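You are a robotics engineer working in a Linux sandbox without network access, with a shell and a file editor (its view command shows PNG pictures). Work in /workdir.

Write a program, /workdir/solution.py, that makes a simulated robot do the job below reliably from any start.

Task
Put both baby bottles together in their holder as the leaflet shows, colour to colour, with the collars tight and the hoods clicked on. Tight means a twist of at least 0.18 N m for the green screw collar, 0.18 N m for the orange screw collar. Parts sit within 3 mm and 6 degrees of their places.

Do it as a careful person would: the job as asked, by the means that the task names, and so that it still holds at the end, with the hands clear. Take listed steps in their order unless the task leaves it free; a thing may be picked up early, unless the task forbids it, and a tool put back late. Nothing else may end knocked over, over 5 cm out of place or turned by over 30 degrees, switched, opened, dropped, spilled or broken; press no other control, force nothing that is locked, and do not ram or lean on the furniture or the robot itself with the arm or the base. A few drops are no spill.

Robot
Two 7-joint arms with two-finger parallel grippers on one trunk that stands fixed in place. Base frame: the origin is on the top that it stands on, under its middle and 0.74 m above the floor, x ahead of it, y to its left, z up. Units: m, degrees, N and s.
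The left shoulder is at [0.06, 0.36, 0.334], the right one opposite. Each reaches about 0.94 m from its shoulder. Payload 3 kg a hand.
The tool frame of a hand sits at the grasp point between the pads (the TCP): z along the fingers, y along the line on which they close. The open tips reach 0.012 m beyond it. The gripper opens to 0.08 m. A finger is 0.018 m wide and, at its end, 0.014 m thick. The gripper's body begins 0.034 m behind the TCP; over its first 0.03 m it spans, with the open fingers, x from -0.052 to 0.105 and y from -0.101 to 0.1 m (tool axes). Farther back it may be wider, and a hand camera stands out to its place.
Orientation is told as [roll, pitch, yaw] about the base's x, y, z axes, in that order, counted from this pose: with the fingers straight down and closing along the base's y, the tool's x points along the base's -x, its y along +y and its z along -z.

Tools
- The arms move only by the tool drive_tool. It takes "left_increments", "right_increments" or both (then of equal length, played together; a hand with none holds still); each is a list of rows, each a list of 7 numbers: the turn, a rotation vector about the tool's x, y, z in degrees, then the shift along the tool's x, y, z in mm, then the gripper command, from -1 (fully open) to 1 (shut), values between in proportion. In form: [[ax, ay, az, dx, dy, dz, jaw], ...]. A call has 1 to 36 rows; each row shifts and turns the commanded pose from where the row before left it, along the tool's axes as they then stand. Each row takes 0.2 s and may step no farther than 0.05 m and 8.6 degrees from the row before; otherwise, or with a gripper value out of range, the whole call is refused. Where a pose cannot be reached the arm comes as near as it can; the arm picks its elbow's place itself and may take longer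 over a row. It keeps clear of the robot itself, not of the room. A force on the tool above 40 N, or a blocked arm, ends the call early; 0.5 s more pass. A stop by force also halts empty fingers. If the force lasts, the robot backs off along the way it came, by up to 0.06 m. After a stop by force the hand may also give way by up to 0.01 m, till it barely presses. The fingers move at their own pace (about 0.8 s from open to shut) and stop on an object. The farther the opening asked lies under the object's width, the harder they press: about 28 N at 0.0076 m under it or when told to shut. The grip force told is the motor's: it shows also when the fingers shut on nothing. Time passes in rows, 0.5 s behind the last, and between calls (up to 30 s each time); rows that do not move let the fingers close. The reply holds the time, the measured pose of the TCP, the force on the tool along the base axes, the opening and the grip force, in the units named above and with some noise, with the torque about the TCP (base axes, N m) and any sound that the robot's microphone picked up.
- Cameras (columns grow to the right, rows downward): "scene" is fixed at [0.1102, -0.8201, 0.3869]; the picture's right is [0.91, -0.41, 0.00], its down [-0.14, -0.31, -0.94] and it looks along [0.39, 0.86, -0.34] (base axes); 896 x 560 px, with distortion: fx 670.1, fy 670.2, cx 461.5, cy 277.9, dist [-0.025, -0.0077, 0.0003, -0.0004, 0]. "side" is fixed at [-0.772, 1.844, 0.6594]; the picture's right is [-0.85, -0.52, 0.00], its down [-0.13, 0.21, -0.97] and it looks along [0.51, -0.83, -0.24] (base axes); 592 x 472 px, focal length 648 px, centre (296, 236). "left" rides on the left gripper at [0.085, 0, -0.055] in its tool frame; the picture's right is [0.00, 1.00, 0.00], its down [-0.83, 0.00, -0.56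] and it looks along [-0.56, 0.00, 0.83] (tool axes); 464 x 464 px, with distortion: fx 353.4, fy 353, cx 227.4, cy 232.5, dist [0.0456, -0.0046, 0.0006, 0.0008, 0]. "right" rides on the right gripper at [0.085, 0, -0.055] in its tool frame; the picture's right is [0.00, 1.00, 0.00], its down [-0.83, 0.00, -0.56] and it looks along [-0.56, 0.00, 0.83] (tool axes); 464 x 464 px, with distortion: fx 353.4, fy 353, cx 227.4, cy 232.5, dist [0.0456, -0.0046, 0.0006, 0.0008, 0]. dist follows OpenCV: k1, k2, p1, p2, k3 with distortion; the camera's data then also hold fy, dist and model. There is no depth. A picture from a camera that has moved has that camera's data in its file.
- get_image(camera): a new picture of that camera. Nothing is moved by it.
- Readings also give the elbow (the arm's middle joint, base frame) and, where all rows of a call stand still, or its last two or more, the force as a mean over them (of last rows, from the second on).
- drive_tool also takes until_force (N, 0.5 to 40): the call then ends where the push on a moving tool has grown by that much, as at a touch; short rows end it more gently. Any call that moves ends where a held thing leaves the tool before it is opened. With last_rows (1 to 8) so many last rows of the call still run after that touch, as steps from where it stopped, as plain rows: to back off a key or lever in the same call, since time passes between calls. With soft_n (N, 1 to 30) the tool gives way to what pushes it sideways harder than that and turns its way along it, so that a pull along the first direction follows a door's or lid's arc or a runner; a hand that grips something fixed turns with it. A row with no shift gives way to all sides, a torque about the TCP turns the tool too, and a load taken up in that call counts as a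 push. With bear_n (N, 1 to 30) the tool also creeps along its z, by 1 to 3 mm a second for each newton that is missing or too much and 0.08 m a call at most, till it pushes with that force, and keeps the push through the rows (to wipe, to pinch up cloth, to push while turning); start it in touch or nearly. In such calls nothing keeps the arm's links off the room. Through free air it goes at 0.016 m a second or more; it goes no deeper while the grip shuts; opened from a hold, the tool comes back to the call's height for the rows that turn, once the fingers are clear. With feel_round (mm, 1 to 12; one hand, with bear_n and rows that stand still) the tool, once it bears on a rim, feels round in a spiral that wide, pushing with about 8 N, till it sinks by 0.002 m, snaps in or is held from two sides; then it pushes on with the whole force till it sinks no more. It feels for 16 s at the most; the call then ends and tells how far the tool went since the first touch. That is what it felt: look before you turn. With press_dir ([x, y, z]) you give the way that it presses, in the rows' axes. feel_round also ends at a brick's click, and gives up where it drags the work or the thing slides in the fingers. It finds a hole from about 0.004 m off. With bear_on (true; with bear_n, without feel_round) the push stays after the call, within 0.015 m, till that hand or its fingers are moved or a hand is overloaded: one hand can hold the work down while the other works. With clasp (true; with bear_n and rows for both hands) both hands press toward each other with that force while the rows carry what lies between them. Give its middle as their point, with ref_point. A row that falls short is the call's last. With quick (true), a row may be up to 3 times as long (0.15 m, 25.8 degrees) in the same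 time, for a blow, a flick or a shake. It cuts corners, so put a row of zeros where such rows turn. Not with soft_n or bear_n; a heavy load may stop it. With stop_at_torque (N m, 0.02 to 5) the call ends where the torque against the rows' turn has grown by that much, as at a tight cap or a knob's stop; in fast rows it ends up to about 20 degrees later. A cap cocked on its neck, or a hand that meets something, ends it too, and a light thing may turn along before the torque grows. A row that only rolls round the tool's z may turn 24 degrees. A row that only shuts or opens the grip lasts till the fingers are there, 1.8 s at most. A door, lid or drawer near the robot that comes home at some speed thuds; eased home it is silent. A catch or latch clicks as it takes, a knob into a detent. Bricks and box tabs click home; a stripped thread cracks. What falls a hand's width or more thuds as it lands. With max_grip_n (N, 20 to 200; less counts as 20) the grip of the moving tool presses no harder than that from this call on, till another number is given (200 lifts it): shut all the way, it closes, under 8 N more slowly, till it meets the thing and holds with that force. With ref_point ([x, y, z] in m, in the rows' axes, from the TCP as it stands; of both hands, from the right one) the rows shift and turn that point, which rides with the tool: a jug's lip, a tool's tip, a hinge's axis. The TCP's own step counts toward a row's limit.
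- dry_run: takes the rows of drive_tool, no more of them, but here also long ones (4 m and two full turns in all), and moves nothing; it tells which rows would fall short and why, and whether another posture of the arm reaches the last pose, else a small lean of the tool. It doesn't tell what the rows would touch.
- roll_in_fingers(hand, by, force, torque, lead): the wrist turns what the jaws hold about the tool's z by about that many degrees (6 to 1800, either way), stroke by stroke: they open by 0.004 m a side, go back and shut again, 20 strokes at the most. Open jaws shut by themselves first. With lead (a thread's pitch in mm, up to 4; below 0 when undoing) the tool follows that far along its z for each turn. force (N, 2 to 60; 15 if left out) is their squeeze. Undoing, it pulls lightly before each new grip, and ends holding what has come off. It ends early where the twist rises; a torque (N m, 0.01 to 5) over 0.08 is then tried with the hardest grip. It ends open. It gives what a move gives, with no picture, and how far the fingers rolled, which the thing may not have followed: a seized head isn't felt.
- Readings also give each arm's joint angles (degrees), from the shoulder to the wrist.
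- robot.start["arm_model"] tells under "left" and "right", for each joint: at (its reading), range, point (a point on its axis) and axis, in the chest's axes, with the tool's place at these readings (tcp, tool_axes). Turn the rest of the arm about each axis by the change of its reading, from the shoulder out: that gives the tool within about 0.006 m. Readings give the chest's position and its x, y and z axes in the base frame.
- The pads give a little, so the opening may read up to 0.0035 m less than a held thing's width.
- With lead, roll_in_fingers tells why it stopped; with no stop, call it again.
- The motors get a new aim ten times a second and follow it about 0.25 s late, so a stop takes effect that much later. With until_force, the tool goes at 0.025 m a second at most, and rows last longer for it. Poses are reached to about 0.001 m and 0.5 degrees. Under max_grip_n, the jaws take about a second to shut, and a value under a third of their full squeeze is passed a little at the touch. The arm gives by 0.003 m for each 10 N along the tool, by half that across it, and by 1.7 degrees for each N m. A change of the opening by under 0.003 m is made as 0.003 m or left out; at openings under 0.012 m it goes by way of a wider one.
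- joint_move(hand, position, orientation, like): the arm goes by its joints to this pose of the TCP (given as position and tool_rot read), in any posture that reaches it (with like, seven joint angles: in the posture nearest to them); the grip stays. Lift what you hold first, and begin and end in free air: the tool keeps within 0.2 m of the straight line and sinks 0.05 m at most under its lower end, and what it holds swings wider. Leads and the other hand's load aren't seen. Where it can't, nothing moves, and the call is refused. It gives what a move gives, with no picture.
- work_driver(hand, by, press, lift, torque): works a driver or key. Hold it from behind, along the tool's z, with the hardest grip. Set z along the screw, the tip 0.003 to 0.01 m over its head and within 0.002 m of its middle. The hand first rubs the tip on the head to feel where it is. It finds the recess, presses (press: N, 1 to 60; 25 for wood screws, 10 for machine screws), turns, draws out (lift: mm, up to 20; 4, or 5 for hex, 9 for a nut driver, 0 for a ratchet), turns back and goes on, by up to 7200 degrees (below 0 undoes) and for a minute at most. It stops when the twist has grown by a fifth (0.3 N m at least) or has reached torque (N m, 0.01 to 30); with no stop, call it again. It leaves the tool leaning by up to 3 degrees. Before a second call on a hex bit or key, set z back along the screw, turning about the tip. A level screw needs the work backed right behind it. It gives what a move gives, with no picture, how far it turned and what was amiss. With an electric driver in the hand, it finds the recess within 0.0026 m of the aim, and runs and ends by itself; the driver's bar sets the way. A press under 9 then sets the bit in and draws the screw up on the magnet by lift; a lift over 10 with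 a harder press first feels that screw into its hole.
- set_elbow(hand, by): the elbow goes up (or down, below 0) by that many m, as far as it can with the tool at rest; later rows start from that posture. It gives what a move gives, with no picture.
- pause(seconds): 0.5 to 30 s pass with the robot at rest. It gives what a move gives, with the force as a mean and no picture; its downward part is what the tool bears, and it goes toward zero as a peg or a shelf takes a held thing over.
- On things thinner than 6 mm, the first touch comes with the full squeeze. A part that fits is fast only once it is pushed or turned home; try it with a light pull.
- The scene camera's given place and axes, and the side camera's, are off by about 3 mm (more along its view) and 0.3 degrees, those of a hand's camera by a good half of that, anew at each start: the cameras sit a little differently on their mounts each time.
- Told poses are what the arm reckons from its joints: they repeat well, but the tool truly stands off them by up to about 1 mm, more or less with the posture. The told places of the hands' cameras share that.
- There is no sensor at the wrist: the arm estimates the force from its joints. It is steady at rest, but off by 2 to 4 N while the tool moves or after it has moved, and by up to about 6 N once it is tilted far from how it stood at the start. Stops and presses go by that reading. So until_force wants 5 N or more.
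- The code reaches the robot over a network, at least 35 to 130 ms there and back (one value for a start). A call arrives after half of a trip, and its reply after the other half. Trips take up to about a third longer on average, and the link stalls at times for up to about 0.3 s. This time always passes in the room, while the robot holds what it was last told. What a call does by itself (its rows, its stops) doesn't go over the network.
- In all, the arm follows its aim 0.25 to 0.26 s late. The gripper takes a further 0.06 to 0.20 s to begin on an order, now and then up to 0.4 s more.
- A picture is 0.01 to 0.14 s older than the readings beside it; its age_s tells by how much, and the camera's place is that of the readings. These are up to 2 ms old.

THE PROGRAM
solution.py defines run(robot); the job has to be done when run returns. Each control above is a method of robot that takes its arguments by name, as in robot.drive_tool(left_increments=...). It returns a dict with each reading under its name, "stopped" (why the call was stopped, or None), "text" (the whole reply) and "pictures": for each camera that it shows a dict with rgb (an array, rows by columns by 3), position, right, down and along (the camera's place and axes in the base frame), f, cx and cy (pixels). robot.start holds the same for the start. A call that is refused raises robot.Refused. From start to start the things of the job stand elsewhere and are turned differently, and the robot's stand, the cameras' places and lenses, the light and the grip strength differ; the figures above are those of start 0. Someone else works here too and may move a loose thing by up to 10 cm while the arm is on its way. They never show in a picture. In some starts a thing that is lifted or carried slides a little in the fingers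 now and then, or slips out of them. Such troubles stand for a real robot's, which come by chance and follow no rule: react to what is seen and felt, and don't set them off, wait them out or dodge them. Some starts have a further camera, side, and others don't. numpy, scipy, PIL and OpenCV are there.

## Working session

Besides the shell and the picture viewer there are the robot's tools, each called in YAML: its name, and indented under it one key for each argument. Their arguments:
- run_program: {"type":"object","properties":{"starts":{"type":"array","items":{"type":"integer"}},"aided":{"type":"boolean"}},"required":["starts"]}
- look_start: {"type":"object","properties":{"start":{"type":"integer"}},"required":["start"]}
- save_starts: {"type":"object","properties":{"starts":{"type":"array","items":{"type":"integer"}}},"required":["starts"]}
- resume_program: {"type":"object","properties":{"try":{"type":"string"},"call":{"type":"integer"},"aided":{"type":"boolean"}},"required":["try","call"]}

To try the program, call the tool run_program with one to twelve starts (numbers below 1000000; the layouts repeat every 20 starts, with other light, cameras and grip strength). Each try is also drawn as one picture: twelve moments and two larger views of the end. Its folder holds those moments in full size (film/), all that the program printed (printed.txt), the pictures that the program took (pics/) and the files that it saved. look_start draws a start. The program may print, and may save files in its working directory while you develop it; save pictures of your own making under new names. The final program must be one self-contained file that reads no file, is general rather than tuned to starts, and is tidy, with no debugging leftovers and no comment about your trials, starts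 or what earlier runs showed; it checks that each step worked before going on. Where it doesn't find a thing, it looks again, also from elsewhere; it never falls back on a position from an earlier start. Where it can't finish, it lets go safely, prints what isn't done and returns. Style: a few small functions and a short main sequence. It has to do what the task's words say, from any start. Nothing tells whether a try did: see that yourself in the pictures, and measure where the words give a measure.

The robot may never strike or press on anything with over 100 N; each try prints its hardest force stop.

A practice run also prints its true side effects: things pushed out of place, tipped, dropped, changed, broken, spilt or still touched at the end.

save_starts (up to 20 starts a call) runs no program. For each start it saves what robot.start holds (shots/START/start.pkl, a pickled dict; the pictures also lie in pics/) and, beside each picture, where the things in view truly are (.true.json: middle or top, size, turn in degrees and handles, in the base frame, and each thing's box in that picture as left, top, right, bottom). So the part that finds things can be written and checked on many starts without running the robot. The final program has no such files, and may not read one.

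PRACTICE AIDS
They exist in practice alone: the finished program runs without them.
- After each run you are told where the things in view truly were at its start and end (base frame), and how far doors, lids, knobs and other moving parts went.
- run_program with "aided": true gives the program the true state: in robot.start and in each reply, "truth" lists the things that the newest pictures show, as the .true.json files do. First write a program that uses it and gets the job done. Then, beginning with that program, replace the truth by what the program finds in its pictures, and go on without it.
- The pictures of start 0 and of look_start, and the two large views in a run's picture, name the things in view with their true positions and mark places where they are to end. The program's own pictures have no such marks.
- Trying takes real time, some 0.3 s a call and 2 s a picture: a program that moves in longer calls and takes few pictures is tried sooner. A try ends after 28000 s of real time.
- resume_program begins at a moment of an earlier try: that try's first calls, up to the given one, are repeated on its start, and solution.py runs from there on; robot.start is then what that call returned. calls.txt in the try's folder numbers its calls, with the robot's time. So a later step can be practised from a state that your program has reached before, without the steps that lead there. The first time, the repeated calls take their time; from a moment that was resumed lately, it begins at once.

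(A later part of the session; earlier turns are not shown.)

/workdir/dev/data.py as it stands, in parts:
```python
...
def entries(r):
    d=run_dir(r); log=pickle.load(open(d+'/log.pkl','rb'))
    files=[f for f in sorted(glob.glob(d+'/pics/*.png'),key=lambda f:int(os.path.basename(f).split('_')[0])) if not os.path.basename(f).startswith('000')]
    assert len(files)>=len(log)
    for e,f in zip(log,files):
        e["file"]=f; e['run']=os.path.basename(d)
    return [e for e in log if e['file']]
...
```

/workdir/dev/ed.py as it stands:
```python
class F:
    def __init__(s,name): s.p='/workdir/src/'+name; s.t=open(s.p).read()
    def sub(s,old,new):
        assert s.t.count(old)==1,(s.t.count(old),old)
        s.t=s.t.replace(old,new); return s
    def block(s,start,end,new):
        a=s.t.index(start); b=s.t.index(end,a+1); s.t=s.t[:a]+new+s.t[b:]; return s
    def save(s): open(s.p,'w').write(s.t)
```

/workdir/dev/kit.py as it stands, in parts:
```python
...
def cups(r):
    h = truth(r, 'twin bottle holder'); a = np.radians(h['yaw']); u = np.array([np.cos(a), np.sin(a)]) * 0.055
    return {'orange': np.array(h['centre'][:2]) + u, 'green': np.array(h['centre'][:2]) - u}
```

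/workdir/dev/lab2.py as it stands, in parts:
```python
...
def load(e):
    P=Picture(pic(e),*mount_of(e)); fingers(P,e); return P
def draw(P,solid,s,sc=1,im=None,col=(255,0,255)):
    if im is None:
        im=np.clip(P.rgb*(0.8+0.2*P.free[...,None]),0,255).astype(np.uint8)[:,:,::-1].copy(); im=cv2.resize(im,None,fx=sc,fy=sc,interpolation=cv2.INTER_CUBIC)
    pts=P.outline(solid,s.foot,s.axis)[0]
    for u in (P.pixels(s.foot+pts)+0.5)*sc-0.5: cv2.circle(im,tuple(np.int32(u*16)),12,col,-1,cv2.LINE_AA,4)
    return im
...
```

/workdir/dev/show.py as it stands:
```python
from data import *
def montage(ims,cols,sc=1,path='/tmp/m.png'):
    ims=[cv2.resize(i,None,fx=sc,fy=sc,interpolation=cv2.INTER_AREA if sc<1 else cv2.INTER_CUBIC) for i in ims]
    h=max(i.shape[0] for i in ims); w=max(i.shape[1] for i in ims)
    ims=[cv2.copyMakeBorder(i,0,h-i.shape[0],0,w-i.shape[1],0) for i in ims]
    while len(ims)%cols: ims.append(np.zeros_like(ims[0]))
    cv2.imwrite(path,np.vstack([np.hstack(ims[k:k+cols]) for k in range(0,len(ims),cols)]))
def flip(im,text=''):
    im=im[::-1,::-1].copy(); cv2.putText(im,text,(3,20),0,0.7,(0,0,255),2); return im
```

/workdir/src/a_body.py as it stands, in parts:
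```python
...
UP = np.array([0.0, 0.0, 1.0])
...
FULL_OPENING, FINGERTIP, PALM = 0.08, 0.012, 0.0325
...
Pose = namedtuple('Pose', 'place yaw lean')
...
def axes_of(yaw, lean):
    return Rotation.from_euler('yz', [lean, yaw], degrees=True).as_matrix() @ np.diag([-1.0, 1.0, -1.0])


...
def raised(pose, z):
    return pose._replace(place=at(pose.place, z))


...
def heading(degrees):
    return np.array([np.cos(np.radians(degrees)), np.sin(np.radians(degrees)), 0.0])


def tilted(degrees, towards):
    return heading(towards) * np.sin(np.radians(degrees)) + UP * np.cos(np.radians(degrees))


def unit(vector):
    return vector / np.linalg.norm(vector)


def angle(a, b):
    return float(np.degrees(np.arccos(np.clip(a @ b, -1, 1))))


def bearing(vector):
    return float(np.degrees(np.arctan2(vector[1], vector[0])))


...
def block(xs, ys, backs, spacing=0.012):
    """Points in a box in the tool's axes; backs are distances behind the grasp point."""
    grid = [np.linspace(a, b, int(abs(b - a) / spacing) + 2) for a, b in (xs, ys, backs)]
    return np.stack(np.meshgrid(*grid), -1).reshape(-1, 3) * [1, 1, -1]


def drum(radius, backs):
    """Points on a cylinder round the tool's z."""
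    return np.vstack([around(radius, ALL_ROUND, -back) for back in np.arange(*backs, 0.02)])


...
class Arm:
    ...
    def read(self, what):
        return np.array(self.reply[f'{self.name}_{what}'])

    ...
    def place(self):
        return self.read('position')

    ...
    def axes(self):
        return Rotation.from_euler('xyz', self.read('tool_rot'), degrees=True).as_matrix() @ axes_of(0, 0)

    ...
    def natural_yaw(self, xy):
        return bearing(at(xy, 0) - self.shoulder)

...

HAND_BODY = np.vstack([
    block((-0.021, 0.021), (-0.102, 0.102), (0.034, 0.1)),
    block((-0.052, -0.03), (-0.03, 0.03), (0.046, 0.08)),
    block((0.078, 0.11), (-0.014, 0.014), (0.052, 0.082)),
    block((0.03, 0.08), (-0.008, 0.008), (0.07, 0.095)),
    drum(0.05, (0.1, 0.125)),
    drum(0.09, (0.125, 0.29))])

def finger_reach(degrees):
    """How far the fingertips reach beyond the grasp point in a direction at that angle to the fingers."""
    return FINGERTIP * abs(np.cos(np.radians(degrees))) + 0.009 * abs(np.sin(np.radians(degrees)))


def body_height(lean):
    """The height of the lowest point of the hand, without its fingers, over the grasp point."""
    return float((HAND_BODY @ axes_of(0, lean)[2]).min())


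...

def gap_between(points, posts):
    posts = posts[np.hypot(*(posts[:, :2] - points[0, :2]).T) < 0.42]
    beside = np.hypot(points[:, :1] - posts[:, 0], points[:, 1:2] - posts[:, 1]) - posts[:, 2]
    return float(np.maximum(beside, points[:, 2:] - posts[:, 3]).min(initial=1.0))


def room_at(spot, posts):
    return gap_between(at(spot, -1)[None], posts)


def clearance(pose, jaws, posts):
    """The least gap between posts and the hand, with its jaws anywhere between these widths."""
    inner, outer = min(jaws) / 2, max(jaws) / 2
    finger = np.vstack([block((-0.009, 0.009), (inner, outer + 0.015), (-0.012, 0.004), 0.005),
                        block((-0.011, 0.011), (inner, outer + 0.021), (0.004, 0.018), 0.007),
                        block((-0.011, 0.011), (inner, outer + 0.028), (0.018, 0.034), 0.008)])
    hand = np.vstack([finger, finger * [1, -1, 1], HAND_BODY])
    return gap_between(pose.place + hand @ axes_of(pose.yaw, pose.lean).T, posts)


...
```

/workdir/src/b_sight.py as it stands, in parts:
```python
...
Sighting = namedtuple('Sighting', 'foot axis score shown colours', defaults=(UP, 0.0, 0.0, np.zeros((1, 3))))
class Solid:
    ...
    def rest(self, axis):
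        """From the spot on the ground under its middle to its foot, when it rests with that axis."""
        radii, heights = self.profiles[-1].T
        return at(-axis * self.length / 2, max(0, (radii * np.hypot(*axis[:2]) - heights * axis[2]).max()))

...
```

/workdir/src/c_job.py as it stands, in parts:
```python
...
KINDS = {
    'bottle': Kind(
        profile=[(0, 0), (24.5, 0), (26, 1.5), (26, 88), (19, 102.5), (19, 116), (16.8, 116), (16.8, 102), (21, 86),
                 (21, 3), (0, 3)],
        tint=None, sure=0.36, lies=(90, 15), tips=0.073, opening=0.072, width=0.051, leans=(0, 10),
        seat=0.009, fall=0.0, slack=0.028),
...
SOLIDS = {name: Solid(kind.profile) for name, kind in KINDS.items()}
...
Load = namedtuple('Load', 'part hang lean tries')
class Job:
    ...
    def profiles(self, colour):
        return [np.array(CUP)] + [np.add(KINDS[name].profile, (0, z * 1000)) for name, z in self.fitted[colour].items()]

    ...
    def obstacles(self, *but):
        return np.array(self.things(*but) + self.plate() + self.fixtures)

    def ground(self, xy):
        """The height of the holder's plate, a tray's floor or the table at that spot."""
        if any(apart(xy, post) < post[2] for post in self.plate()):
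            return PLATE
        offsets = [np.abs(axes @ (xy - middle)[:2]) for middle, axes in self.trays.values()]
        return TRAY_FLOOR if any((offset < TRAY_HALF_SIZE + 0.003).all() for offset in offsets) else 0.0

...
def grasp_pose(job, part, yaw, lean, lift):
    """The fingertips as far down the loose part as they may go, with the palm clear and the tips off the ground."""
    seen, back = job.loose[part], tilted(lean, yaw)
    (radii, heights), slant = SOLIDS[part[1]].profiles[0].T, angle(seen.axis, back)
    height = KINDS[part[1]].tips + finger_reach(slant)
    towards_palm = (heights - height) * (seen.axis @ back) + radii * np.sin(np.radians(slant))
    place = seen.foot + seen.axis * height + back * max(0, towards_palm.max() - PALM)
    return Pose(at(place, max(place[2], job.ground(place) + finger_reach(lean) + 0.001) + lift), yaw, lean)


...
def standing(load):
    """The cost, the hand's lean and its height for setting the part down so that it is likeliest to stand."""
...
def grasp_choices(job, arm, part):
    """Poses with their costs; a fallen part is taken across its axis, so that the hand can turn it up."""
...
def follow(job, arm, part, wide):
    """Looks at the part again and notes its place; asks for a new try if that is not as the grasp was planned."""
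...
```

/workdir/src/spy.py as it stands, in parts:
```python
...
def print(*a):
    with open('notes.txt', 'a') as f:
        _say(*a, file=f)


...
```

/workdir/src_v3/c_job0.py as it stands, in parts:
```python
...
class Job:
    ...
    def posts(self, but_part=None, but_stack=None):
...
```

run_program:
  starts: [41,47,49,50,51,52]
  aided: true

```text
start 41: the program ran to its end; ended at 808 s after 241 calls; force stops 0; side effects: none; picture: runs/034_start41/film.png
truly, at the start (base frame, m): twin bottle holder middle [0.31, 0.009, 0.019], turned 95.0 degrees; green baby bottle middle [0.414, 0.449, 0.062], turned -89.0 degrees; blue vent tube middle [0.416, 0.364, 0.056], turned -89.0 degrees; white vent ring middle [0.418, 0.279, 0.015], turned -89.0 degrees; baby bottle teat middle [0.303, 0.276, 0.023], turned -89.0 degrees; orange baby bottle middle [0.425, -0.421, 0.062], turned -89.0 degrees; blue vent tube middle [0.424, -0.336, 0.056], turned -89.0 degrees; white vent ring middle [0.422, -0.251, 0.015], turned -89.0 degrees; baby bottle teat middle [0.307, -0.253, 0.023], turned -89.0 degrees; green screw collar middle [0.301, 0.361, 0.017], turned -89.0 degrees; green teat hood middle [0.299, 0.446, 0.029], turned -89.0 degrees; orange screw collar middle [0.309, -0.338, 0.017], turned -89.0 degrees; orange teat hood middle [0.31, -0.423, 0.029], turned -89.0 degrees; teal t-shirt middle [0.613, -0.411, 0.032], its own corners (two of the hem, then the upper outer ends) [[0.534, -0.415, 0.001], [0.606, -0.407, 0.001], [0.662, -0.509, 0.001], [0.558, -0.334, 0.001]], the middle of its top edge [0.697, -0.433, 0.005], 21% lying open; baby bottle leaflet middle [0.625, 0.0, 0.133], turned -90.0 degrees; second bottle tray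 middle [0.364, -0.337, 0.022], turned -89.0 degrees
truly, at the end (base frame, m): twin bottle holder middle [0.309, 0.009, 0.019], turned 95.0 degrees; green baby bottle middle [0.313, -0.046, 0.067], turned 179.0 degrees; blue vent tube middle [0.416, 0.364, 0.056], turned -89.0 degrees; white vent ring middle [0.418, 0.279, 0.015], turned -89.0 degrees; baby bottle teat middle [0.303, 0.276, 0.023], turned -89.0 degrees; orange baby bottle middle [0.339, -0.278, 0.03], turned 113.0 degrees; blue vent tube middle [0.424, -0.336, 0.056], turned -94.0 degrees; white vent ring middle [0.422, -0.251, 0.015], turned -89.0 degrees; baby bottle teat middle [0.306, -0.252, 0.023], turned -92.0 degrees; green screw collar middle [0.301, 0.361, 0.017], turned -89.0 degrees; green teat hood middle [0.299, 0.446, 0.029], turned -89.0 degrees; orange screw collar middle [0.309, -0.338, 0.017], turned -89.0 degrees; orange teat hood middle [0.31, -0.423, 0.029], turned -89.0 degrees; first bottle tray middle [0.356, 0.363, 0.022], turned -89.0 degrees; second bottle tray middle [0.364, -0.337, 0.022], turned -89.0 degrees; teal t-shirt middle [0.613, -0.411, 0.032], its own corners (two of the hem, then the upper outer ends) [[0.534, -0.415, 0.001], [0.606, -0.407, 0.001], [0.662, -0.509, 0.001], [0.558, -0.334, 0.001]], the middle of its top edge [0.697, -0.433, 0.005], 21% lying open
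Stopped: no clear way for the hand. Not done: put on the orange bottle; put on the green tube; put o

start 47: the program ran to its end; ended at 826 s after 542 calls; force stops 0; side effects: none; picture: runs/034_start47/film.png
truly, at the start (base frame, m): twin bottle holder middle [0.258, 0.013, 0.019], turned -26.0 degrees; green baby bottle middle [0.359, 0.37, 0.062], turned -91.0 degrees; blue vent tube middle [0.357, 0.285, 0.056], turned -91.0 degrees; white vent ring middle [0.356, 0.2, 0.015], turned -91.0 degrees; baby bottle teat middle [0.241, 0.203, 0.023], turned -91.0 degrees; orange baby bottle middle [0.365, -0.469, 0.062], turned -92.0 degrees; blue vent tube middle [0.368, -0.384, 0.056], turned -92.0 degrees; white vent ring middle [0.372, -0.299, 0.015], turned -92.0 degrees; baby bottle teat middle [0.257, -0.295, 0.023], turned -92.0 degrees; green screw collar middle [0.242, 0.288, 0.017], turned -91.0 degrees; green teat hood middle [0.244, 0.373, 0.029], turned -91.0 degrees; orange screw collar middle [0.253, -0.38, 0.017], turned -92.0 degrees; orange teat hood middle [0.25, -0.465, 0.029], turned -92.0 degrees; baby bottle leaflet middle [0.58, -0.052, 0.133], turned -91.0 degrees; teal t-shirt middle [0.563, -0.461, 0.032], its own corners (two of the hem, then the upper outer ends) [[0.484, -0.465, 0.001], [0.556, -0.457, 0.001], [0.612, -0.559, 0.001], [0.508, -0.384, 0.001]], the middle of its top edge [0.647, -0.483, 0.005], 21% lying open; first bottle tray middle [0.297, 0.286, 0.022], turned -91.0 degrees
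truly, at the end (base frame, m): twin bottle holder middle [0.256, 0.013, 0.019], turned -26.0 degrees; green baby bottle middle [0.204, 0.037, 0.067], turned 165.0 degrees; blue vent tube middle [0.204, 0.037, 0.089], turned -151.0 degrees; white vent ring middle [0.204, 0.037, 0.13], turned -116.0 degrees; baby bottle teat middle [0.204, 0.037, 0.151], turned -79.0 degrees; orange baby bottle middle [0.307, -0.011, 0.067], turned -19.0 degrees; blue vent tube middle [0.308, -0.011, 0.089], turned -25.0 degrees; white vent ring middle [0.308, -0.011, 0.13], turned -82.0 degrees; baby bottle teat middle [0.308, -0.011, 0.151], turned -85.0 degrees; green screw collar middle [0.204, 0.037, 0.125], turned 32.0 degrees; green teat hood middle [0.204, 0.037, 0.152], turned -101.0 degrees; orange screw collar middle [0.307, -0.011, 0.125], turned 89.0 degrees; orange teat hood middle [0.307, -0.011, 0.152], turned 21.0 degrees; second bottle tray middle [0.308, -0.382, 0.022], turned -92.0 degrees; teal t-shirt middle [0.563, -0.461, 0.032], its own corners (two of the hem, then the upper outer ends) [[0.484, -0.465, 0.001], [0.556, -0.457, 0.001], [0.612, -0.559, 0.001], [0.508, -0.384, 0.001]], the middle of its top edge [0.647, -0.483, 0.005], 21% lying open; first bottle tray middle [0.297, 0.286, 0.022], turned -91.0 degrees

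start 49: the program ran to its end; ended at 1155 s after 683 calls; force stops 2, the hardest at 44 N; side effects: none; picture: runs/034_start49/film.png
truly, at the start (base frame, m): twin bottle holder middle [0.309, 0.058, 0.019], turned -18.0 degrees; green baby bottle middle [0.406, 0.405, 0.062], turned -88.0 degrees; blue vent tube middle [0.409, 0.32, 0.056], turned -88.0 degrees; white vent ring middle [0.412, 0.235, 0.015], turned -88.0 degrees; baby bottle teat middle [0.297, 0.231, 0.023], turned -88.0 degrees; orange baby bottle middle [0.412, -0.417, 0.062], turned -93.0 degrees; blue vent tube middle [0.416, -0.332, 0.056], turned -93.0 degrees; white vent ring middle [0.42, -0.247, 0.015], turned -93.0 degrees; baby bottle teat middle [0.305, -0.241, 0.023], turned -93.0 degrees; green screw collar middle [0.294, 0.316, 0.017], turned -88.0 degrees; green teat hood middle [0.291, 0.401, 0.029], turned -88.0 degrees; orange screw collar middle [0.301, -0.326, 0.017], turned -93.0 degrees; orange teat hood middle [0.297, -0.411, 0.029], turned -93.0 degrees; teal t-shirt middle [0.613, -0.411, 0.032], its own corners (two of the hem, then the upper outer ends) [[0.534, -0.415, 0.001], [0.606, -0.407, 0.001], [0.662, -0.509, 0.001], [0.558, -0.334, 0.001]], the middle of its top edge [0.697, -0.433, 0.005], 21% lying open; baby bottle leaflet middle [0.627, -0.086, 0.133], turned -88.0 degrees; second bottle tray middle [0.356, -0.329, 0.022], turned -93.0 degrees
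truly, at the end (base frame, m): twin bottle holder middle [0.305, 0.058, 0.019], turned -18.0 degrees; green baby bottle middle [0.252, 0.076, 0.067], turned -69.0 degrees; blue vent tube middle [0.251, 0.076, 0.089], turned 158.0 degrees; white vent ring middle [0.252, 0.076, 0.13], turned -103.0 degrees; baby bottle teat middle [0.251, 0.076, 0.151], turned -81.0 degrees; orange baby bottle middle [0.36, 0.041, 0.067], turned -43.0 degrees; blue vent tube middle [0.359, 0.041, 0.089], turned -41.0 degrees; white vent ring middle [0.359, 0.041, 0.13], turned 127.0 degrees; baby bottle teat middle [0.359, 0.041, 0.151], turned -78.0 degrees; green screw collar middle [0.252, 0.076, 0.125], turned 49.0 degrees; green teat hood middle [0.252, 0.076, 0.152], turned 157.0 degrees; orange screw collar middle [0.36, 0.041, 0.125], turned 93.0 degrees; orange teat hood middle [0.36, 0.041, 0.152], turned 22.0 degrees; second bottle tray middle [0.356, -0.329, 0.022], turned -93.0 degrees; first bottle tray middle [0.349, 0.318, 0.022], turned -88.0 degrees; teal t-shirt middle [0.613, -0.41, 0.031], its own corners (two of the hem, then the upper outer ends) [[0.534, -0.415, 0.001], [0.606, -0.407, 0.001], [0.662, -0.509, 0.001], [0.558, -0.334, 0.001]], the middle of its top edge [0.697, -0.433, 0.005], 21% lying open

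start 50: the program ran to its end; ended at 746 s after 492 calls; force stops 0; side effects: none; picture: runs/034_start50/film.png
truly, at the start (base frame, m): twin bottle holder middle [0.301, 0.069, 0.019], turned 177.0 degrees; green baby bottle middle [0.417, 0.484, 0.062], turned -95.0 degrees; blue vent tube middle [0.41, 0.399, 0.056], turned -95.0 degrees; white vent ring middle [0.403, 0.314, 0.015], turned -95.0 degrees; baby bottle teat middle [0.289, 0.324, 0.023], turned -95.0 degrees; orange baby bottle middle [0.408, -0.345, 0.062], turned -92.0 degrees; blue vent tube middle [0.411, -0.26, 0.056], turned -92.0 degrees; white vent ring middle [0.414, -0.176, 0.015], turned -92.0 degrees; baby bottle teat middle [0.299, -0.172, 0.023], turned -92.0 degrees; green screw collar middle [0.296, 0.408, 0.017], turned -95.0 degrees; green teat hood middle [0.302, 0.493, 0.029], turned -95.0 degrees; orange screw collar middle [0.296, -0.257, 0.017], turned -92.0 degrees; orange teat hood middle [0.293, -0.342, 0.029], turned -92.0 degrees; baby bottle leaflet middle [0.62, 0.084, 0.133], turned -88.0 degrees; first bottle tray middle [0.35, 0.404, 0.022], turned -95.0 degrees; teal t-shirt middle [0.613, -0.361, 0.032], its own corners (two of the hem, then the upper outer ends) [[0.534, -0.365, 0.001], [0.606, -0.357, 0.001], [0.662, -0.459, 0.001], [0.558, -0.284, 0.001]], the middle of its top edge [0.697, -0.383, 0.005], 21% lying open
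truly, at the end (base frame, m): twin bottle holder middle [0.299, 0.069, 0.019], turned 177.0 degrees; green baby bottle middle [0.355, 0.065, 0.067], turned -169.0 degrees; blue vent tube middle [0.355, 0.064, 0.089], turned -148.0 degrees; white vent ring middle [0.354, 0.064, 0.13], turned -94.0 degrees; baby bottle teat middle [0.354, 0.065, 0.151], turned -93.0 degrees; orange baby bottle middle [0.244, 0.072, 0.067], turned -78.0 degrees; blue vent tube middle [0.244, 0.072, 0.089], turned -42.0 degrees; white vent ring middle [0.244, 0.072, 0.13], turned -64.0 degrees; baby bottle teat middle [0.244, 0.072, 0.151], turned -70.0 degrees; green screw collar middle [0.355, 0.065, 0.125], turned 71.0 degrees; green teat hood middle [0.355, 0.065, 0.152], turned 162.0 degrees; orange screw collar middle [0.244, 0.072, 0.125], turned 66.0 degrees; orange teat hood middle [0.244, 0.072, 0.152], turned -49.0 degrees; first bottle tray middle [0.35, 0.404, 0.022], turned -95.0 degrees; second bottle tray middle [0.351, -0.258, 0.022], turned -92.0 degrees; teal t-shirt middle [0.613, -0.361, 0.032], its own corners (two of the hem, then the upper outer ends) [[0.534, -0.365, 0.001], [0.606, -0.357, 0.001], [0.662, -0.459, 0.001], [0.558, -0.284, 0.001]], the middle of its top edge [0.697, -0.383, 0.005], 21% lying open

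start 51: the program ran to its end; ended at 564 s after 222 calls; force stops 0; side effects: none; picture: runs/034_start51/film.png
truly, at the start (base frame, m): twin bottle holder middle [0.359, -0.004, 0.019], turned 52.0 degrees; green baby bottle middle [0.419, 0.41, 0.062], turned -95.0 degrees; blue vent tube middle [0.413, 0.325, 0.056], turned -95.0 degrees; white vent ring middle [0.406, 0.24, 0.015], turned -95.0 degrees; baby bottle teat middle [0.292, 0.249, 0.023], turned -95.0 degrees; orange baby bottle middle [0.423, -0.403, 0.062], turned -90.0 degrees; blue vent tube middle [0.423, -0.318, 0.056], turned -90.0 degrees; white vent ring middle [0.423, -0.233, 0.015], turned -90.0 degrees; baby bottle teat middle [0.308, -0.232, 0.023], turned -90.0 degrees; green screw collar middle [0.298, 0.334, 0.017], turned -95.0 degrees; green teat hood middle [0.305, 0.419, 0.029], turned -95.0 degrees; orange screw collar middle [0.308, -0.317, 0.017], turned -90.0 degrees; orange teat hood middle [0.308, -0.402, 0.029], turned -90.0 degrees; baby bottle leaflet middle [0.625, -0.006, 0.133], turned -92.0 degrees; second bottle tray middle [0.363, -0.318, 0.022], turned -90.0 degrees; teal t-shirt middle [0.613, -0.411, 0.032], its own corners (two of the hem, then the upper outer ends) [[0.534, -0.415, 0.001], [0.606, -0.407, 0.001], [0.662, -0.509, 0.001], [0.558, -0.334, 0.001]], the middle of its top edge [0.697, -0.433, 0.005], 21% lying open
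truly, at the end (base frame, m): twin bottle holder middle [0.358, -0.004, 0.019], turned 51.0 degrees; green baby bottle middle [0.323, -0.046, 0.067], turned 179.0 degrees; blue vent tube middle [0.323, -0.046, 0.089], turned -139.0 degrees; white vent ring middle [0.406, 0.24, 0.015], turned -95.0 degrees; baby bottle teat middle [0.292, 0.249, 0.023], turned -95.0 degrees; orange baby bottle middle [0.393, 0.04, 0.067], turned -3.0 degrees; blue vent tube middle [0.408, -0.07, 0.013], turned 167.0 degrees; white vent ring middle [0.423, -0.233, 0.015], turned -90.0 degrees; baby bottle teat middle [0.308, -0.232, 0.023], turned -90.0 degrees; green screw collar middle [0.298, 0.334, 0.017], turned -95.0 degrees; green teat hood middle [0.305, 0.419, 0.029], turned -95.0 degrees; orange screw collar middle [0.308, -0.317, 0.017], turned -90.0 degrees; orange teat hood middle [0.308, -0.402, 0.029], turned -90.0 degrees; first bottle tray middle [0.353, 0.33, 0.022], turned -95.0 degrees; second bottle tray middle [0.363, -0.318, 0.022], turned -90.0 degrees; teal t-shirt middle [0.613, -0.411, 0.032], its own corners (two of the hem, then the upper outer ends) [[0.534, -0.415, 0.001], [0.606, -0.407, 0.001], [0.662, -0.509, 0.001], [0.558, -0.334, 0.001]], the middle of its top edge [0.697, -0.433, 0.005], 21% lying open
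Stopped: no clear way for the hand. Not done: put on the orange tube; put on the green ring; put on

start 52: the program ran to its end; ended at 611 s after 307 calls; force stops 0; side effects: none; picture: runs/034_start52/film.png
truly, at the start (base frame, m): twin bottle holder middle [0.329, 0.037, 0.019], turned 103.0 degrees; green baby bottle middle [0.421, 0.426, 0.062], turned -92.0 degrees; blue vent tube middle [0.417, 0.342, 0.056], turned -92.0 degrees; white vent ring middle [0.414, 0.257, 0.015], turned -92.0 degrees; baby bottle teat middle [0.299, 0.261, 0.023], turned -92.0 degrees; orange baby bottle middle [0.401, -0.423, 0.062], turned -94.0 degrees; blue vent tube middle [0.407, -0.338, 0.056], turned -94.0 degrees; white vent ring middle [0.413, -0.253, 0.015], turned -94.0 degrees; baby bottle teat middle [0.298, -0.245, 0.023], turned -94.0 degrees; green screw collar middle [0.302, 0.346, 0.017], turned -92.0 degrees; green teat hood middle [0.306, 0.431, 0.029], turned -92.0 degrees; orange screw collar middle [0.292, -0.33, 0.017], turned -94.0 degrees; orange teat hood middle [0.286, -0.415, 0.029], turned -94.0 degrees; teal t-shirt middle [0.613, -0.411, 0.032], its own corners (two of the hem, then the upper outer ends) [[0.534, -0.415, 0.001], [0.606, -0.407, 0.001], [0.662, -0.509, 0.001], [0.558, -0.334, 0.001]], the middle of its top edge [0.697, -0.433, 0.005], 21% lying open; baby bottle leaflet middle [0.619, -0.029, 0.133], turned -90.0 degrees; second bottle tray middle [0.347, -0.334, 0.022], turned -94.0 degrees
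truly, at the end (base frame, m): twin bottle holder middle [0.329, 0.037, 0.019], turned 103.0 degrees; green baby bottle middle [0.341, -0.017, 0.067], turned -176.0 degrees; blue vent tube middle [0.341, -0.018, 0.089], turned -136.0 degrees; white vent ring middle [0.341, -0.019, 0.13], turned -103.0 degrees; baby bottle teat middle [0.341, -0.019, 0.151], turned -102.0 degrees; orange baby bottle middle [0.318, 0.091, 0.067], turned 7.0 degrees; blue vent tube middle [0.319, 0.09, 0.089], turned -38.0 degrees; white vent ring middle [0.319, 0.091, 0.13], turned -71.0 degrees; baby bottle teat middle [0.317, -0.073, 0.025], turned -88.0 degrees; green screw collar middle [0.302, 0.347, 0.017], turned -92.0 degrees; green teat hood middle [0.306, 0.432, 0.029], turned -92.0 degrees; orange screw collar middle [0.292, -0.33, 0.017], turned -94.0 degrees; orange teat hood middle [0.286, -0.415, 0.029], turned -94.0 degrees; first bottle tray middle [0.357, 0.345, 0.022], turned -92.0 degrees; second bottle tray middle [0.347, -0.334, 0.022], turned -94.0 degrees; teal t-shirt middle [0.613, -0.411, 0.032], its own corners (two of the hem, then the upper outer ends) [[0.534, -0.415, 0.001], [0.606, -0.407, 0.001], [0.662, -0.509, 0.001], [0.558, -0.334, 0.001]], the middle of its top edge [0.697, -0.433, 0.005], 21% lying open
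Stopped: no clear way for the hand. Not done: put on the orange teat; put on the green collar; put o
```

```bash
cd /workdir && dev/drops.sh 034 330; grep -n -B3 -A3 "stop:" runs/034_start49/notes.txt | cut -c1-200 | head -40
```

```text
S41 
  69 DROP o-bottle: slip found(89/90 0.52) NOWAY@82 NOWAY@85 found(89/90 0.52) NOWAY@90 NOWAY@93 found(89/90 0.50) NOWAY@98 NOWAY@101 found(90/90 0.49) NOWAY@106 NOWAY@112 found(89/90 0.51) NOWAY@117 NOWAY@121 found(89/90 0.51) NOWAY@126 NOWAY@130 found(90/90 0.49) NOWAY@135 NOWAY@139 found(89/90 0.55) NOWAY@144 NOWAY@147 found(
  Stopped: no clear way for the hand. Not done: put on the orange bottle; put on t 
  END [('green', 'tube', 422, -33.0, 0), ('green', 'ring', 341, -114.8, 0)]
S47 
  184 DROP g-teat: slip found(111/114 0.47) got(0>-113) down(0) moved got(-25>88) down(60) got(30>30) OK 
  END ok
S49 
  46 DROP g-bottle: slip found(85/82 0.53) got(0>80) down(80) got(0>0) OK 
  111 DROP o-bottle: slip found(86/87 0.60) got(0>86) down(85) got(0>0) OK 
  176 DROP g-tube: slip found(87/87 0.43) got(-15>71) OK found(9/15 0.77) 
  268 o-ring: moved moved got(-15>-1) down(0) got(0>0) OK 
  369 DROP g-collar: slip found(179/180 0.70) got(20>-159) down(20) moved got(55>-124) down(-75) moved got(30>31) OK 
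  END ok
S50 
  225 DROP g-collar: slip found(0/0 0.51) got(45>45) OK 
  END ok
S51 
  118 o-tube: slip found(80/80 0.54) NOWAY@130 NOWAY@130 found(85/80 0.55) NOWAY@135 NOWAY@135 found(85/80 0.56) NOWAY@140 NOWAY@140 found(80/80 0.52) NOWAY@145 NOWAY@145 found(82/80 0.54) NOWAY@150 NOWAY@150 found(86/80 0.56) NOWAY@155 NOWAY@155 found(85/80 0.56) NOWAY@160 NOWAY@160 found(86/80 0.57) NOWAY@165 NOWAY@165 found(8
  Stopped: no clear way for the hand. Not done: put on the orange tube; put on the 
  END [('green', 'ring', 298, -114.8, 0), ('green', 'teat', 297, -128.0, 0)]
S52 
  143 g-ring: slip OK 
  202 DROP o-teat: slip found(121/26 0.55 ERR256) NOWAY@215 NOWAY@215 found(123/26 0.46 ERR279) NOWAY@220 NOWAY@220 found(21/26 0.49 ERR259) NOWAY@225 NOWAY@225 found(23/26 0.49 ERR258) NOWAY@230 NOWAY@230 found(127/26 0.57 ERR267) NOWAY@235 NOWAY@235 found(23/26 0.51 ERR256) NOWAY@240 NOWAY@240 found(22/26 0.50 ERR257) NOWAY@24
  Stopped: no clear way for the hand. Not done: put on the orange teat; put on the 
  END [('green', 'collar', 366, -107.5, 0), ('green', 'hood', 450, -122.8, 0)]
```

```bash
cd /workdir/dev && python3 - <<'E'
from lab2 import *
ims=[]
for run,call in (('034_start41',79),('034_start51',126),('034_start52',210),('034_start52',216)):
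    es=entries(run); k,e=[(k,e) for k,e in enumerate(es) if e['call']>=call and e['label'] and e['label'][0]=='find_part'][0]
    P=load(e); part=e['label'][1]; s=es[k+1]['loose'].get(part); print(run,e['call'],s)
    ims.append(draw(P,SOLIDS[part[1]],Sighting(*s)) if s else np.clip(P.rgb,0,255).astype(np.uint8)[:,:,::-1].copy())
montage(ims,4,0.85)
E
grep -n "touch" ../runs/034_start49/notes.txt | cut -c1-120; sed -n '/green., .tube.*seated\|fetched (.orange., .tube/,$p' ../runs/034_start51/notes.txt | head -6 | cut -c1-200
```

```text
034_start41 80 None
034_start51 128 None
034_start52 213 None
034_start52 218 None
23:95 t166   touch [0.255  0.0748 0.0944] [-0.5  1.5  0.1]
39:139 t273   touch [ 0.4051 -0.4277  0.0883] [-2.6 -3.2  2.3]
80:288 t512   touch [ 0.4052 -0.4032  0.0165] [0.  1.1 0.5]
111:396 t678   touch [0.2999 0.2671 0.0188] [0.3 3.9 2.8]
187:664 t1128   touch [0.252  0.0741 0.1891] [0.  0.  1.3]
191:677 t1148   touch [0.3593 0.0432 0.1888] [-2.2  0.9  2. ]
116 t170 fetched ('orange', 'tube') w 0.013 hang [ -0.4  -0.  103.2] yaw 6 lean 0 upright at 0 3
118   stop: stopped in row 19 (right hand): the held thing left the tool; the commanded pose is now th
118   heard: thud
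118 t175 !! Setback in carry ('carry', ('orange', 'tube')) the part slipped out
119   moved ('orange', 'tube') [0.415, -0.016, 0.053] -> [0.459, -0.102, 0.013] tilt 80 hand at 0.217
120   moved ('orange', 'tube') [0.459, -0.102, 0.013] -> [0.418, -0.072, 0.013] tilt 80 hand at 0.283
```

View /tmp/m.png

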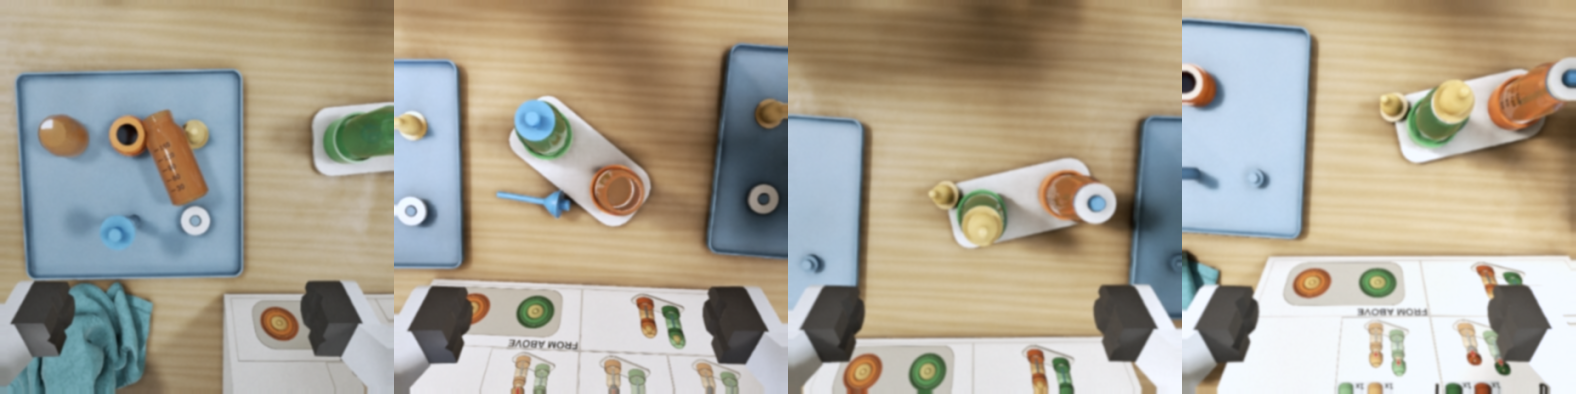

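```bash
cd /workdir && grep -c NUDGED runs/03*/notes.txt | grep -v ":0"; rm -rf src_v4; cp -r src src_v4; python3 - <<'E'
import sys; sys.path.insert(0,'dev')
from ed import F
f=F('c_job.py')
f.block('def grasp_pose(','def standing(','''def off_the_ground(job, pose, lift=0.0):
    return raised(pose, max(pose.place[2], job.ground(pose.place) + finger_reach(pose.lean) + 0.001) + lift)


def grasp_pose(job, part, yaw, lean, lift=0.0, lower_down=0.0):
    """The fingertips as far down the loose part as they may go, with the palm clear and the tips off the ground."""
    seen, back = job.loose[part], tilted(lean, yaw)
    (radii, heights), slant = SOLIDS[part[1]].profiles[0].T, angle(seen.axis, back)
    height = KINDS[part[1]].tips + finger_reach(slant) - lower_down
    towards_palm = (heights - height) * (seen.axis @ back) + radii * np.sin(np.radians(slant))
    over = min(towards_palm.max() - PALM, radii.max() / max(np.sin(np.radians(slant)), 0.01) - PALM + 0.021 / np.tan(np.radians(np.clip(slant, 1, 90))))
    return off_the_ground(job, Pose(seen.foot + seen.axis * height + back * max(0, over), yaw, lean), lift)


def load_of(part, seen, pose):
    """What the hand holds once it has shut on the part in that pose, which turns the part square to the jaws."""
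    axis, foot = np.array([seen.axis, seen.foot - pose.place]) @ axes_of(pose.yaw, pose.lean)
    height, squared = -foot @ axis, unit(axis * [1, 0, 1])
    lean = bearing([-squared[2], squared[0]])
    ready = angle(seen.axis, UP) < 8 or (part[1] == 'tube' and abs(lean) < 83 and height > KINDS['tube'].tips)
    return Load(part, (foot + (axis - squared) * height) * [1, 0, 1], lean, 3 if ready else 0)


''')
f.block('def grasp_choices(','def follow(','''def grasp_choices(job, arm, part):
    """Poses with their costs; a fallen part is taken across its axis, best so that the hand can turn it up."""
    seen, leans = job.loose[part], KINDS[part[1]].leans
    if angle(seen.axis, UP) < 8:
        return [(lean / 50 + 3 * (lean not in leans), grasp_pose(job, part, yaw, lean))
                for yaw, lean in product(arm.yaws(seen.foot), (0, 10, 30, 45, 55) if part in job.strayed else leans)]
    yaws = arm.yaws(seen.foot) + (bearing(seen.axis) - arm.natural_yaw(seen.foot) + 5) % 10 - 5
    spots, choices = (0, 0.045, 0.065) if SOLIDS[part[1]].length > 0.1 else [0], []
    for yaw in yaws:
        skew = abs(seen.axis @ heading(yaw + 90))
        for lean, lift, spot in product((-25, -15, 0, 10, 20, 30, 45, 55), (0, 0.004, 0.008), spots if skew < 0.36 else []):
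            pose = grasp_pose(job, part, yaw, lean, lift, spot)
            load, off_axis = load_of(part, seen, pose), np.linalg.norm(np.cross(pose.place - seen.foot, seen.axis))
            if off_axis < 0.012:
                cost = abs(load.lean - 20) / 40 if load.tries else standing(load)[0]
                choices.append((cost + 300 * max(lift, off_axis) + 6 * skew + 50 * spot, pose))
    return choices


''')
f.save()
E
cd dev && cat > mc.py <<'E'
from show import *
import sys,time,multiprocessing as mp
def mod(d):
    g={}; exec(''.join(open(f'/workdir/{d}/{f}').read() for f in ('a_body.py','b_sight.py','c_job.py')),g); return g
G={d:mod(d) for d in sys.argv[2:]}
def build(g,e,es):
    class A(g['Arm']):
        def __init__(s,name):
            s.name=name; s.side=1 if name=='left' else -1; s.shoulder=np.array([0.06,0.36*s.side,0.334]); s.load=None
        pose=property(lambda s:g['Pose'](np.array([0.3,s.side*0.2,0.33]),0.0,30.0))
        def reaches(s,*way): return True
        def grip(s,*a,**k): raise StopIteration
    J=g['Job']; j=J.__new__(J); j.cups=dict(e['cups']); j.trays={}; j.fitted=e['fitted']; j.strayed=set(); j.fixtures=[g['TRUNK']]; j.setbacks=0
    j.loose={k:g['Sighting'](*v) for k,v in e['loose'].items() if v}; j.arms=[A('left'),A('right')]
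    for arm,c in zip(j.arms,('green','orange')):
        e0=[x for x in es if (c,'ring') in x.get('loose',{})][0]
        g['note_tray'](j,arm,e0['loose'][c,'tube'][0],e0['loose'][c,'ring'][0])
    foot=[x for x in es if 'leaflet' in x['truth']][0]['truth']['leaflet']['centre'][0]-0.097
    j.fixtures += [(foot + 0.015 + 0.72 * z, y, 0.02, z + 0.02) for y in np.arange(-0.24, 0.25, 0.02) for z in np.arange(0, 0.26, 0.02)]
    return j
RUNS=[os.path.basename(d) for d in sorted(glob.glob('/workdir/runs/032_*'))]
ES={r:entries(r) for r in RUNS}
def one(seed):
    rng=np.random.default_rng(seed); es=ES[RUNS[seed%10]]; name=list(G[sys.argv[2]]['KINDS'])[seed//10%6]
    cs=[e for e in es if e['label'] and e['label'][0]=='carry' and e['label'][1][1]==name]; e=cs[rng.integers(len(cs))]; part=e['label'][1]
    g=G[sys.argv[2]]; j=build(g,e,es); kind=g['KINDS'][name]; solid=g['SOLIDS'][name]; posts=j.obstacles(part); posts=posts[posts[:,3]>0.01]
    origin=[x for x in es if part in x.get('loose',{})][0]['loose'][part][0]
    tilt={'bottle':[90],'tube':[80],'ring':[0],'teat':[0,113],'collar':[0,179,112],'hood':[0,102]}[name]; tilt=tilt[rng.integers(len(tilt))]
    for _ in range(500):
        p=origin+(j.cups[part[0]]-origin)*rng.random()+rng.normal(size=3)*0.035; p[2]=j.ground(p); ax=g['tilted'](tilt,rng.random()*360); foot=p+solid.rest(ax)
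        if all(g['room_at'](q,posts)>q[2] for q in g['posts_of'](kind.profile,foot,ax)) : break
    out=[]
    for d,g in G.items():
        j=build(g,e,es); j.loose[part]=g['Sighting'](foot,ax); j.strayed.add(part); arm=j.arms[part[0]=='orange']; t=time.time(); res=''
        try:
            pose=g['plan_grasp'](j,arm,part); L=g['load_of'](part,j.loose[part],pose); res='ready' if L.tries else 'stand' if g['standing'](L)[0]<10 else 'move'
        except g['NoWay']:
            res='none'
            if 'in_the_way' in g and g['in_the_way'](j,arm,part): res='neighbour'
            if 'nudge' in g:
                try: g['nudge'](j,arm,part)
                except StopIteration: res+='+nudge'
                except g['NoWay']: pass
        out.append((res,round(time.time()-t,1)))
    return seed,name,tilt,p.round(3),j.cups[part[0]].round(3),out
if __name__=='__main__':
    with mp.Pool(2) as p: R=p.map(one,range(int(sys.argv[1])),1)
    pickle.dump(R,open('/tmp/mc.pkl','wb'))
    from collections import Counter
    for k,d in enumerate(G):
        print(d,dict(Counter(r[5][k][0] for r in R)))
        for n in G[d]['KINDS']: print('  ',n,dict(Counter(r[5][k][0] for r in R if r[1]==n)),'t',max(r[5][k][1] for r in R if r[1]==n))
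E
time OMP_NUM_THREADS=1 OPENBLAS_NUM_THREADS=1 timeout 560 python3 mc.py 180 src_v4 src
```

```text
runs/031_start22/notes.txt:2
runs/031_start24/notes.txt:1
real	9m20.010s
user	0m0.560s
sys	0m0.072s
```

```bash
cd /workdir/dev && pkill -f mc.py; cat > prof.py <<'E'
import sys; sys.argv=['x','1','src_v4','src']
from mc import *
import cProfile,pstats
pr=cProfile.Profile(); pr.enable()
for s in (0,11,32): print(one(s),flush=True)
pr.disable(); pstats.Stats(pr).sort_stats('cumtime').print_stats(14)
E
OMP_NUM_THREADS=1 OPENBLAS_NUM_THREADS=1 timeout 300 python3 prof.py | cut -c1-170
```

```text
(0, 'bottle', 90, array([ 0.421, -0.39 ,  0.004]), array([0.394, 0.039, 0.   ]), [('none', 1.3), ('stand', 6.1)])
(11, 'tube', 80, array([0.422, 0.145, 0.   ]), array([ 0.341, -0.017,  0.   ]), [('ready', 1.1), ('ready', 7.3)])
(32, 'teat', 0, array([ 0.35 , -0.125,  0.   ]), array([ 0.389, -0.051,  0.   ]), [('ready', 2.7), ('ready', 2.6)])
         2075223 function calls (2075189 primitive calls) in 15.208 seconds

   Ordered by: cumulative time
   List reduced from 265 to 14 due to restriction <14>

   ncalls  tottime  percall  cumtime  percall filename:lineno(function)
        3    0.002    0.001   21.167    7.056 /workdir/dev/mc.py:23(one)
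        3    0.000    0.000   15.983    5.328 <string>:985(plan_grasp)
        3    0.019    0.006   14.313    4.771 <string>:654(best_pose)
     1778   12.895    0.007   13.166    0.007 <string>:268(gap_between)
        5    0.000    0.000    5.135    1.027 <string>:979(plan_grasp)
      274    0.003    0.000    4.784    0.017 <string>:661(gap_at)
      274    0.058    0.000    4.665    0.017 <string>:278(clearance)
        3    0.008    0.003    1.668    0.556 <string>:906(grasp_choices)
      646    0.101    0.000    1.427    0.002 <string>:893(standing)
       30    0.000    0.000    1.279    0.043 {built-in method builtins.all}
        1    0.000    0.000    0.790    0.790 <string>:1000(in_the_way)
       32    0.000    0.000    0.566    0.018 <string>:674(<genexpr>)
    63947    0.430    0.000    0.430    0.000 {method 'reduce' of 'numpy.ufunc' objects}
    29641    0.024    0.000    0.425    0.000 {method 'min' of 'numpy.ndarray' objects}
```

```bash
cd /workdir && python3 - <<'E'
import sys; sys.path.insert(0,'dev')
from ed import F
f=F('c_job.py')
f.block('    over = min(towards_palm','\n\ndef load_of','''    place = seen.foot + seen.axis * height + back * max(0, towards_palm.max() - PALM)
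    return off_the_ground(job, Pose(place, yaw, lean), lift)
''').save()
for name in ('a_body.py','../src_v4/a_body.py'):
    f=F(name)
    f.sub('HAND_BODY = np.vstack([','HAND_BODY = [').sub('drum(0.09, (0.125, 0.29))])','drum(0.09, (0.125, 0.29))]')
    f.sub('(HAND_BODY @ axes_of(0, lean)[2])','(np.vstack(HAND_BODY) @ axes_of(0, lean)[2])')
    f.block('def gap_between(','def room_at(','''def gap_between(points, posts, limit=0.15):
    """The least gap between points and posts, if it is under the limit."""
    low, high = points.min(axis=0), points.max(axis=0)
    outside = np.maximum(low[:2] - posts[:, :2], posts[:, :2] - high[:2]).max(axis=1) - posts[:, 2]
    posts = posts[np.maximum(outside, low[2] - posts[:, 3]) < limit]
    beside = np.hypot(points[:, :1] - posts[:, 0], points[:, 1:2] - posts[:, 1]) - posts[:, 2]
    return float(np.maximum(beside, points[:, 2:] - posts[:, 3]).min(initial=limit))


''')
    f.sub('''    hand = np.vstack([finger, finger * [1, -1, 1], HAND_BODY])
    return gap_between(pose.place + hand @ axes_of(pose.yaw, pose.lean).T, posts)
''','''    hand, axes = [finger, finger * [1, -1, 1], *HAND_BODY], axes_of(pose.yaw, pose.lean)
    return min(gap_between(pose.place + points @ axes.T, posts, 0.02) for points in hand)
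''').save()
E
cd dev; OMP_NUM_THREADS=1 OPENBLAS_NUM_THREADS=1 timeout 300 python3 prof.py | head -3; time OMP_NUM_THREADS=1 OPENBLAS_NUM_THREADS=1 timeout 500 python3 mc.py 240 src_v4 src
```

```text
(0, 'bottle', 90, array([ 0.421, -0.39 ,  0.004]), array([0.394, 0.039, 0.   ]), [('none', 0.5), ('stand', 1.7)])
(11, 'tube', 80, array([0.422, 0.145, 0.   ]), array([ 0.341, -0.017,  0.   ]), [('ready', 0.2), ('ready', 1.6)])
(32, 'teat', 0, array([ 0.35 , -0.125,  0.   ]), array([ 0.389, -0.051,  0.   ]), [('ready', 0.3), ('ready', 0.3)])
src_v4 {'none': 32, 'stand': 67, 'none+nudge': 24, 'ready': 92, 'move': 24, 'neighbour+nudge': 1}
   bottle {'none': 5, 'stand': 28, 'none+nudge': 4, 'move': 3} t 1.4
   tube {'ready': 24, 'none+nudge': 9, 'move': 1, 'none': 6} t 1.9
   ring {'ready': 32, 'none': 6, 'none+nudge': 2} t 2.3
   teat {'ready': 12, 'stand': 5, 'none': 10, 'move': 7, 'none+nudge': 5, 'neighbour+nudge': 1} t 2.2
   collar {'stand': 18, 'none+nudge': 1, 'ready': 7, 'move': 10, 'none': 4} t 4.3
   hood {'none+nudge': 3, 'stand': 16, 'ready': 17, 'move': 3, 'none': 1} t 1.5
src {'stand': 87, 'none+nudge': 6, 'ready': 98, 'move': 28, 'none': 21}
   bottle {'stand': 39, 'none+nudge': 1} t 3.2
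   tube {'ready': 30, 'move': 9, 'none': 1} t 2.6
   ring {'ready': 32, 'none': 6, 'none+nudge': 2} t 2.4
   teat {'ready': 12, 'stand': 11, 'none': 10, 'none+nudge': 1, 'move': 6} t 2.3
   collar {'stand': 21, 'none+nudge': 1, 'ready': 7, 'move': 7, 'none': 4} t 4.0
   hood {'none+nudge': 1, 'stand': 16, 'ready': 17, 'move': 6} t 1.7Exception ignored on flushing sys.stdout:
BrokenPipeError: [Errno 32] Broken pipe

real	3m8.155s
user	6m10.775s
sys	0m1.689s
```

```bash
cd /workdir/dev && cat > mc2.py <<'E'
import sys; sys.argv=['x','1','src']
from mc import *
R=pickle.load(open('/tmp/mc.pkl','rb')); g=G['src']
for seed,name,tilt,p,cup,out in R:
    if not out[-1][0].startswith('none'): continue
    es=ES[RUNS[seed%10]]; e=[e for e in es if e['label'] and e['label'][0]=='carry' and e['label'][1][1]==name][0]
    d=sorted(round(g['apart'](p,c)*1000) for c in e['cups'].values())
    print(seed,name,tilt,p[:2],'cups',d,'rel',np.round(p-cup,3)[:2],out[-1][0])
E
python3 mc2.py
```

```text
9 bottle 90 [0.426 0.101] cups [87, 112] rel [0.077 0.082] none+nudge
25 ring 0 [0.332 0.051] cups [75, 78] rel [-0.018  0.076] none
28 ring 0 [0.389 0.055] cups [52, 63] rel [-0.005 -0.051] none
29 ring 0 [ 0.351 -0.036] cups [55, 169] rel [ 0.006 -0.169] none+nudge
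35 teat 0 [0.331 0.043] cups [72, 74] rel [0.074 0.004] none
41 collar 112 [ 0.298 -0.071] cups [69, 164] rel [-0.021 -0.162] none+nudge
50 hood 102 [ 0.404 -0.083] cups [86, 123] rel [ 0.01  -0.123] none+nudge
86 ring 0 [ 0.452 -0.17 ] cups [155, 256] rel [ 0.123 -0.224] none+nudge
89 ring 0 [0.388 0.067] cups [63, 79] rel [ 0.043 -0.066] none
90 teat 0 [ 0.41 -0.02] cups [62, 91] rel [ 0.017 -0.06 ] none
91 teat 0 [0.27  0.043] cups [68, 93] rel [-0.048 -0.048] none
93 teat 113 [ 0.36  -0.091] cups [55, 163] rel [-0.018 -0.052] none
94 teat 0 [0.348 0.057] cups [71, 76] rel [-0.025  0.072] none
95 teat 113 [0.335 0.059] cups [80, 87] rel [0.078 0.02 ] none+nudge
98 teat 113 [0.372 0.067] cups [45, 69] rel [0.01  0.068] none
100 collar 112 [ 0.387 -0.086] cups [75, 126] rel [-0.006 -0.126] none
105 collar 179 [0.327 0.04 ] cups [69, 70] rel [0.07 0.  ] none
150 teat 0 [ 0.38  -0.035] cups [58, 76] rel [-0.013 -0.075] none
152 teat 0 [ 0.286 -0.061] cups [66, 104] rel [-0.103 -0.01 ] none
153 teat 113 [ 0.342 -0.087] cups [60, 160] rel [-0.036 -0.048] none
154 teat 113 [0.33  0.033] cups [64, 99] rel [-0.043  0.048] none
161 collar 179 [0.365 0.037] cups [59, 71] rel [ 0.046 -0.054] none
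169 collar 179 [0.377 0.071] cups [60, 69] rel [ 0.033 -0.06 ] none
191 tube 80 [0.363 0.111] cups [50, 130] rel [0.022 0.128] none
200 ring 0 [0.334 0.058] cups [64, 108] rel [0.01  0.107] none
204 ring 0 [0.488 0.067] cups [83, 142] rel [ 0.079 -0.024] none
209 ring 0 [ 0.303 -0.01 ] cups [53, 149] rel [-0.042 -0.143] none
```

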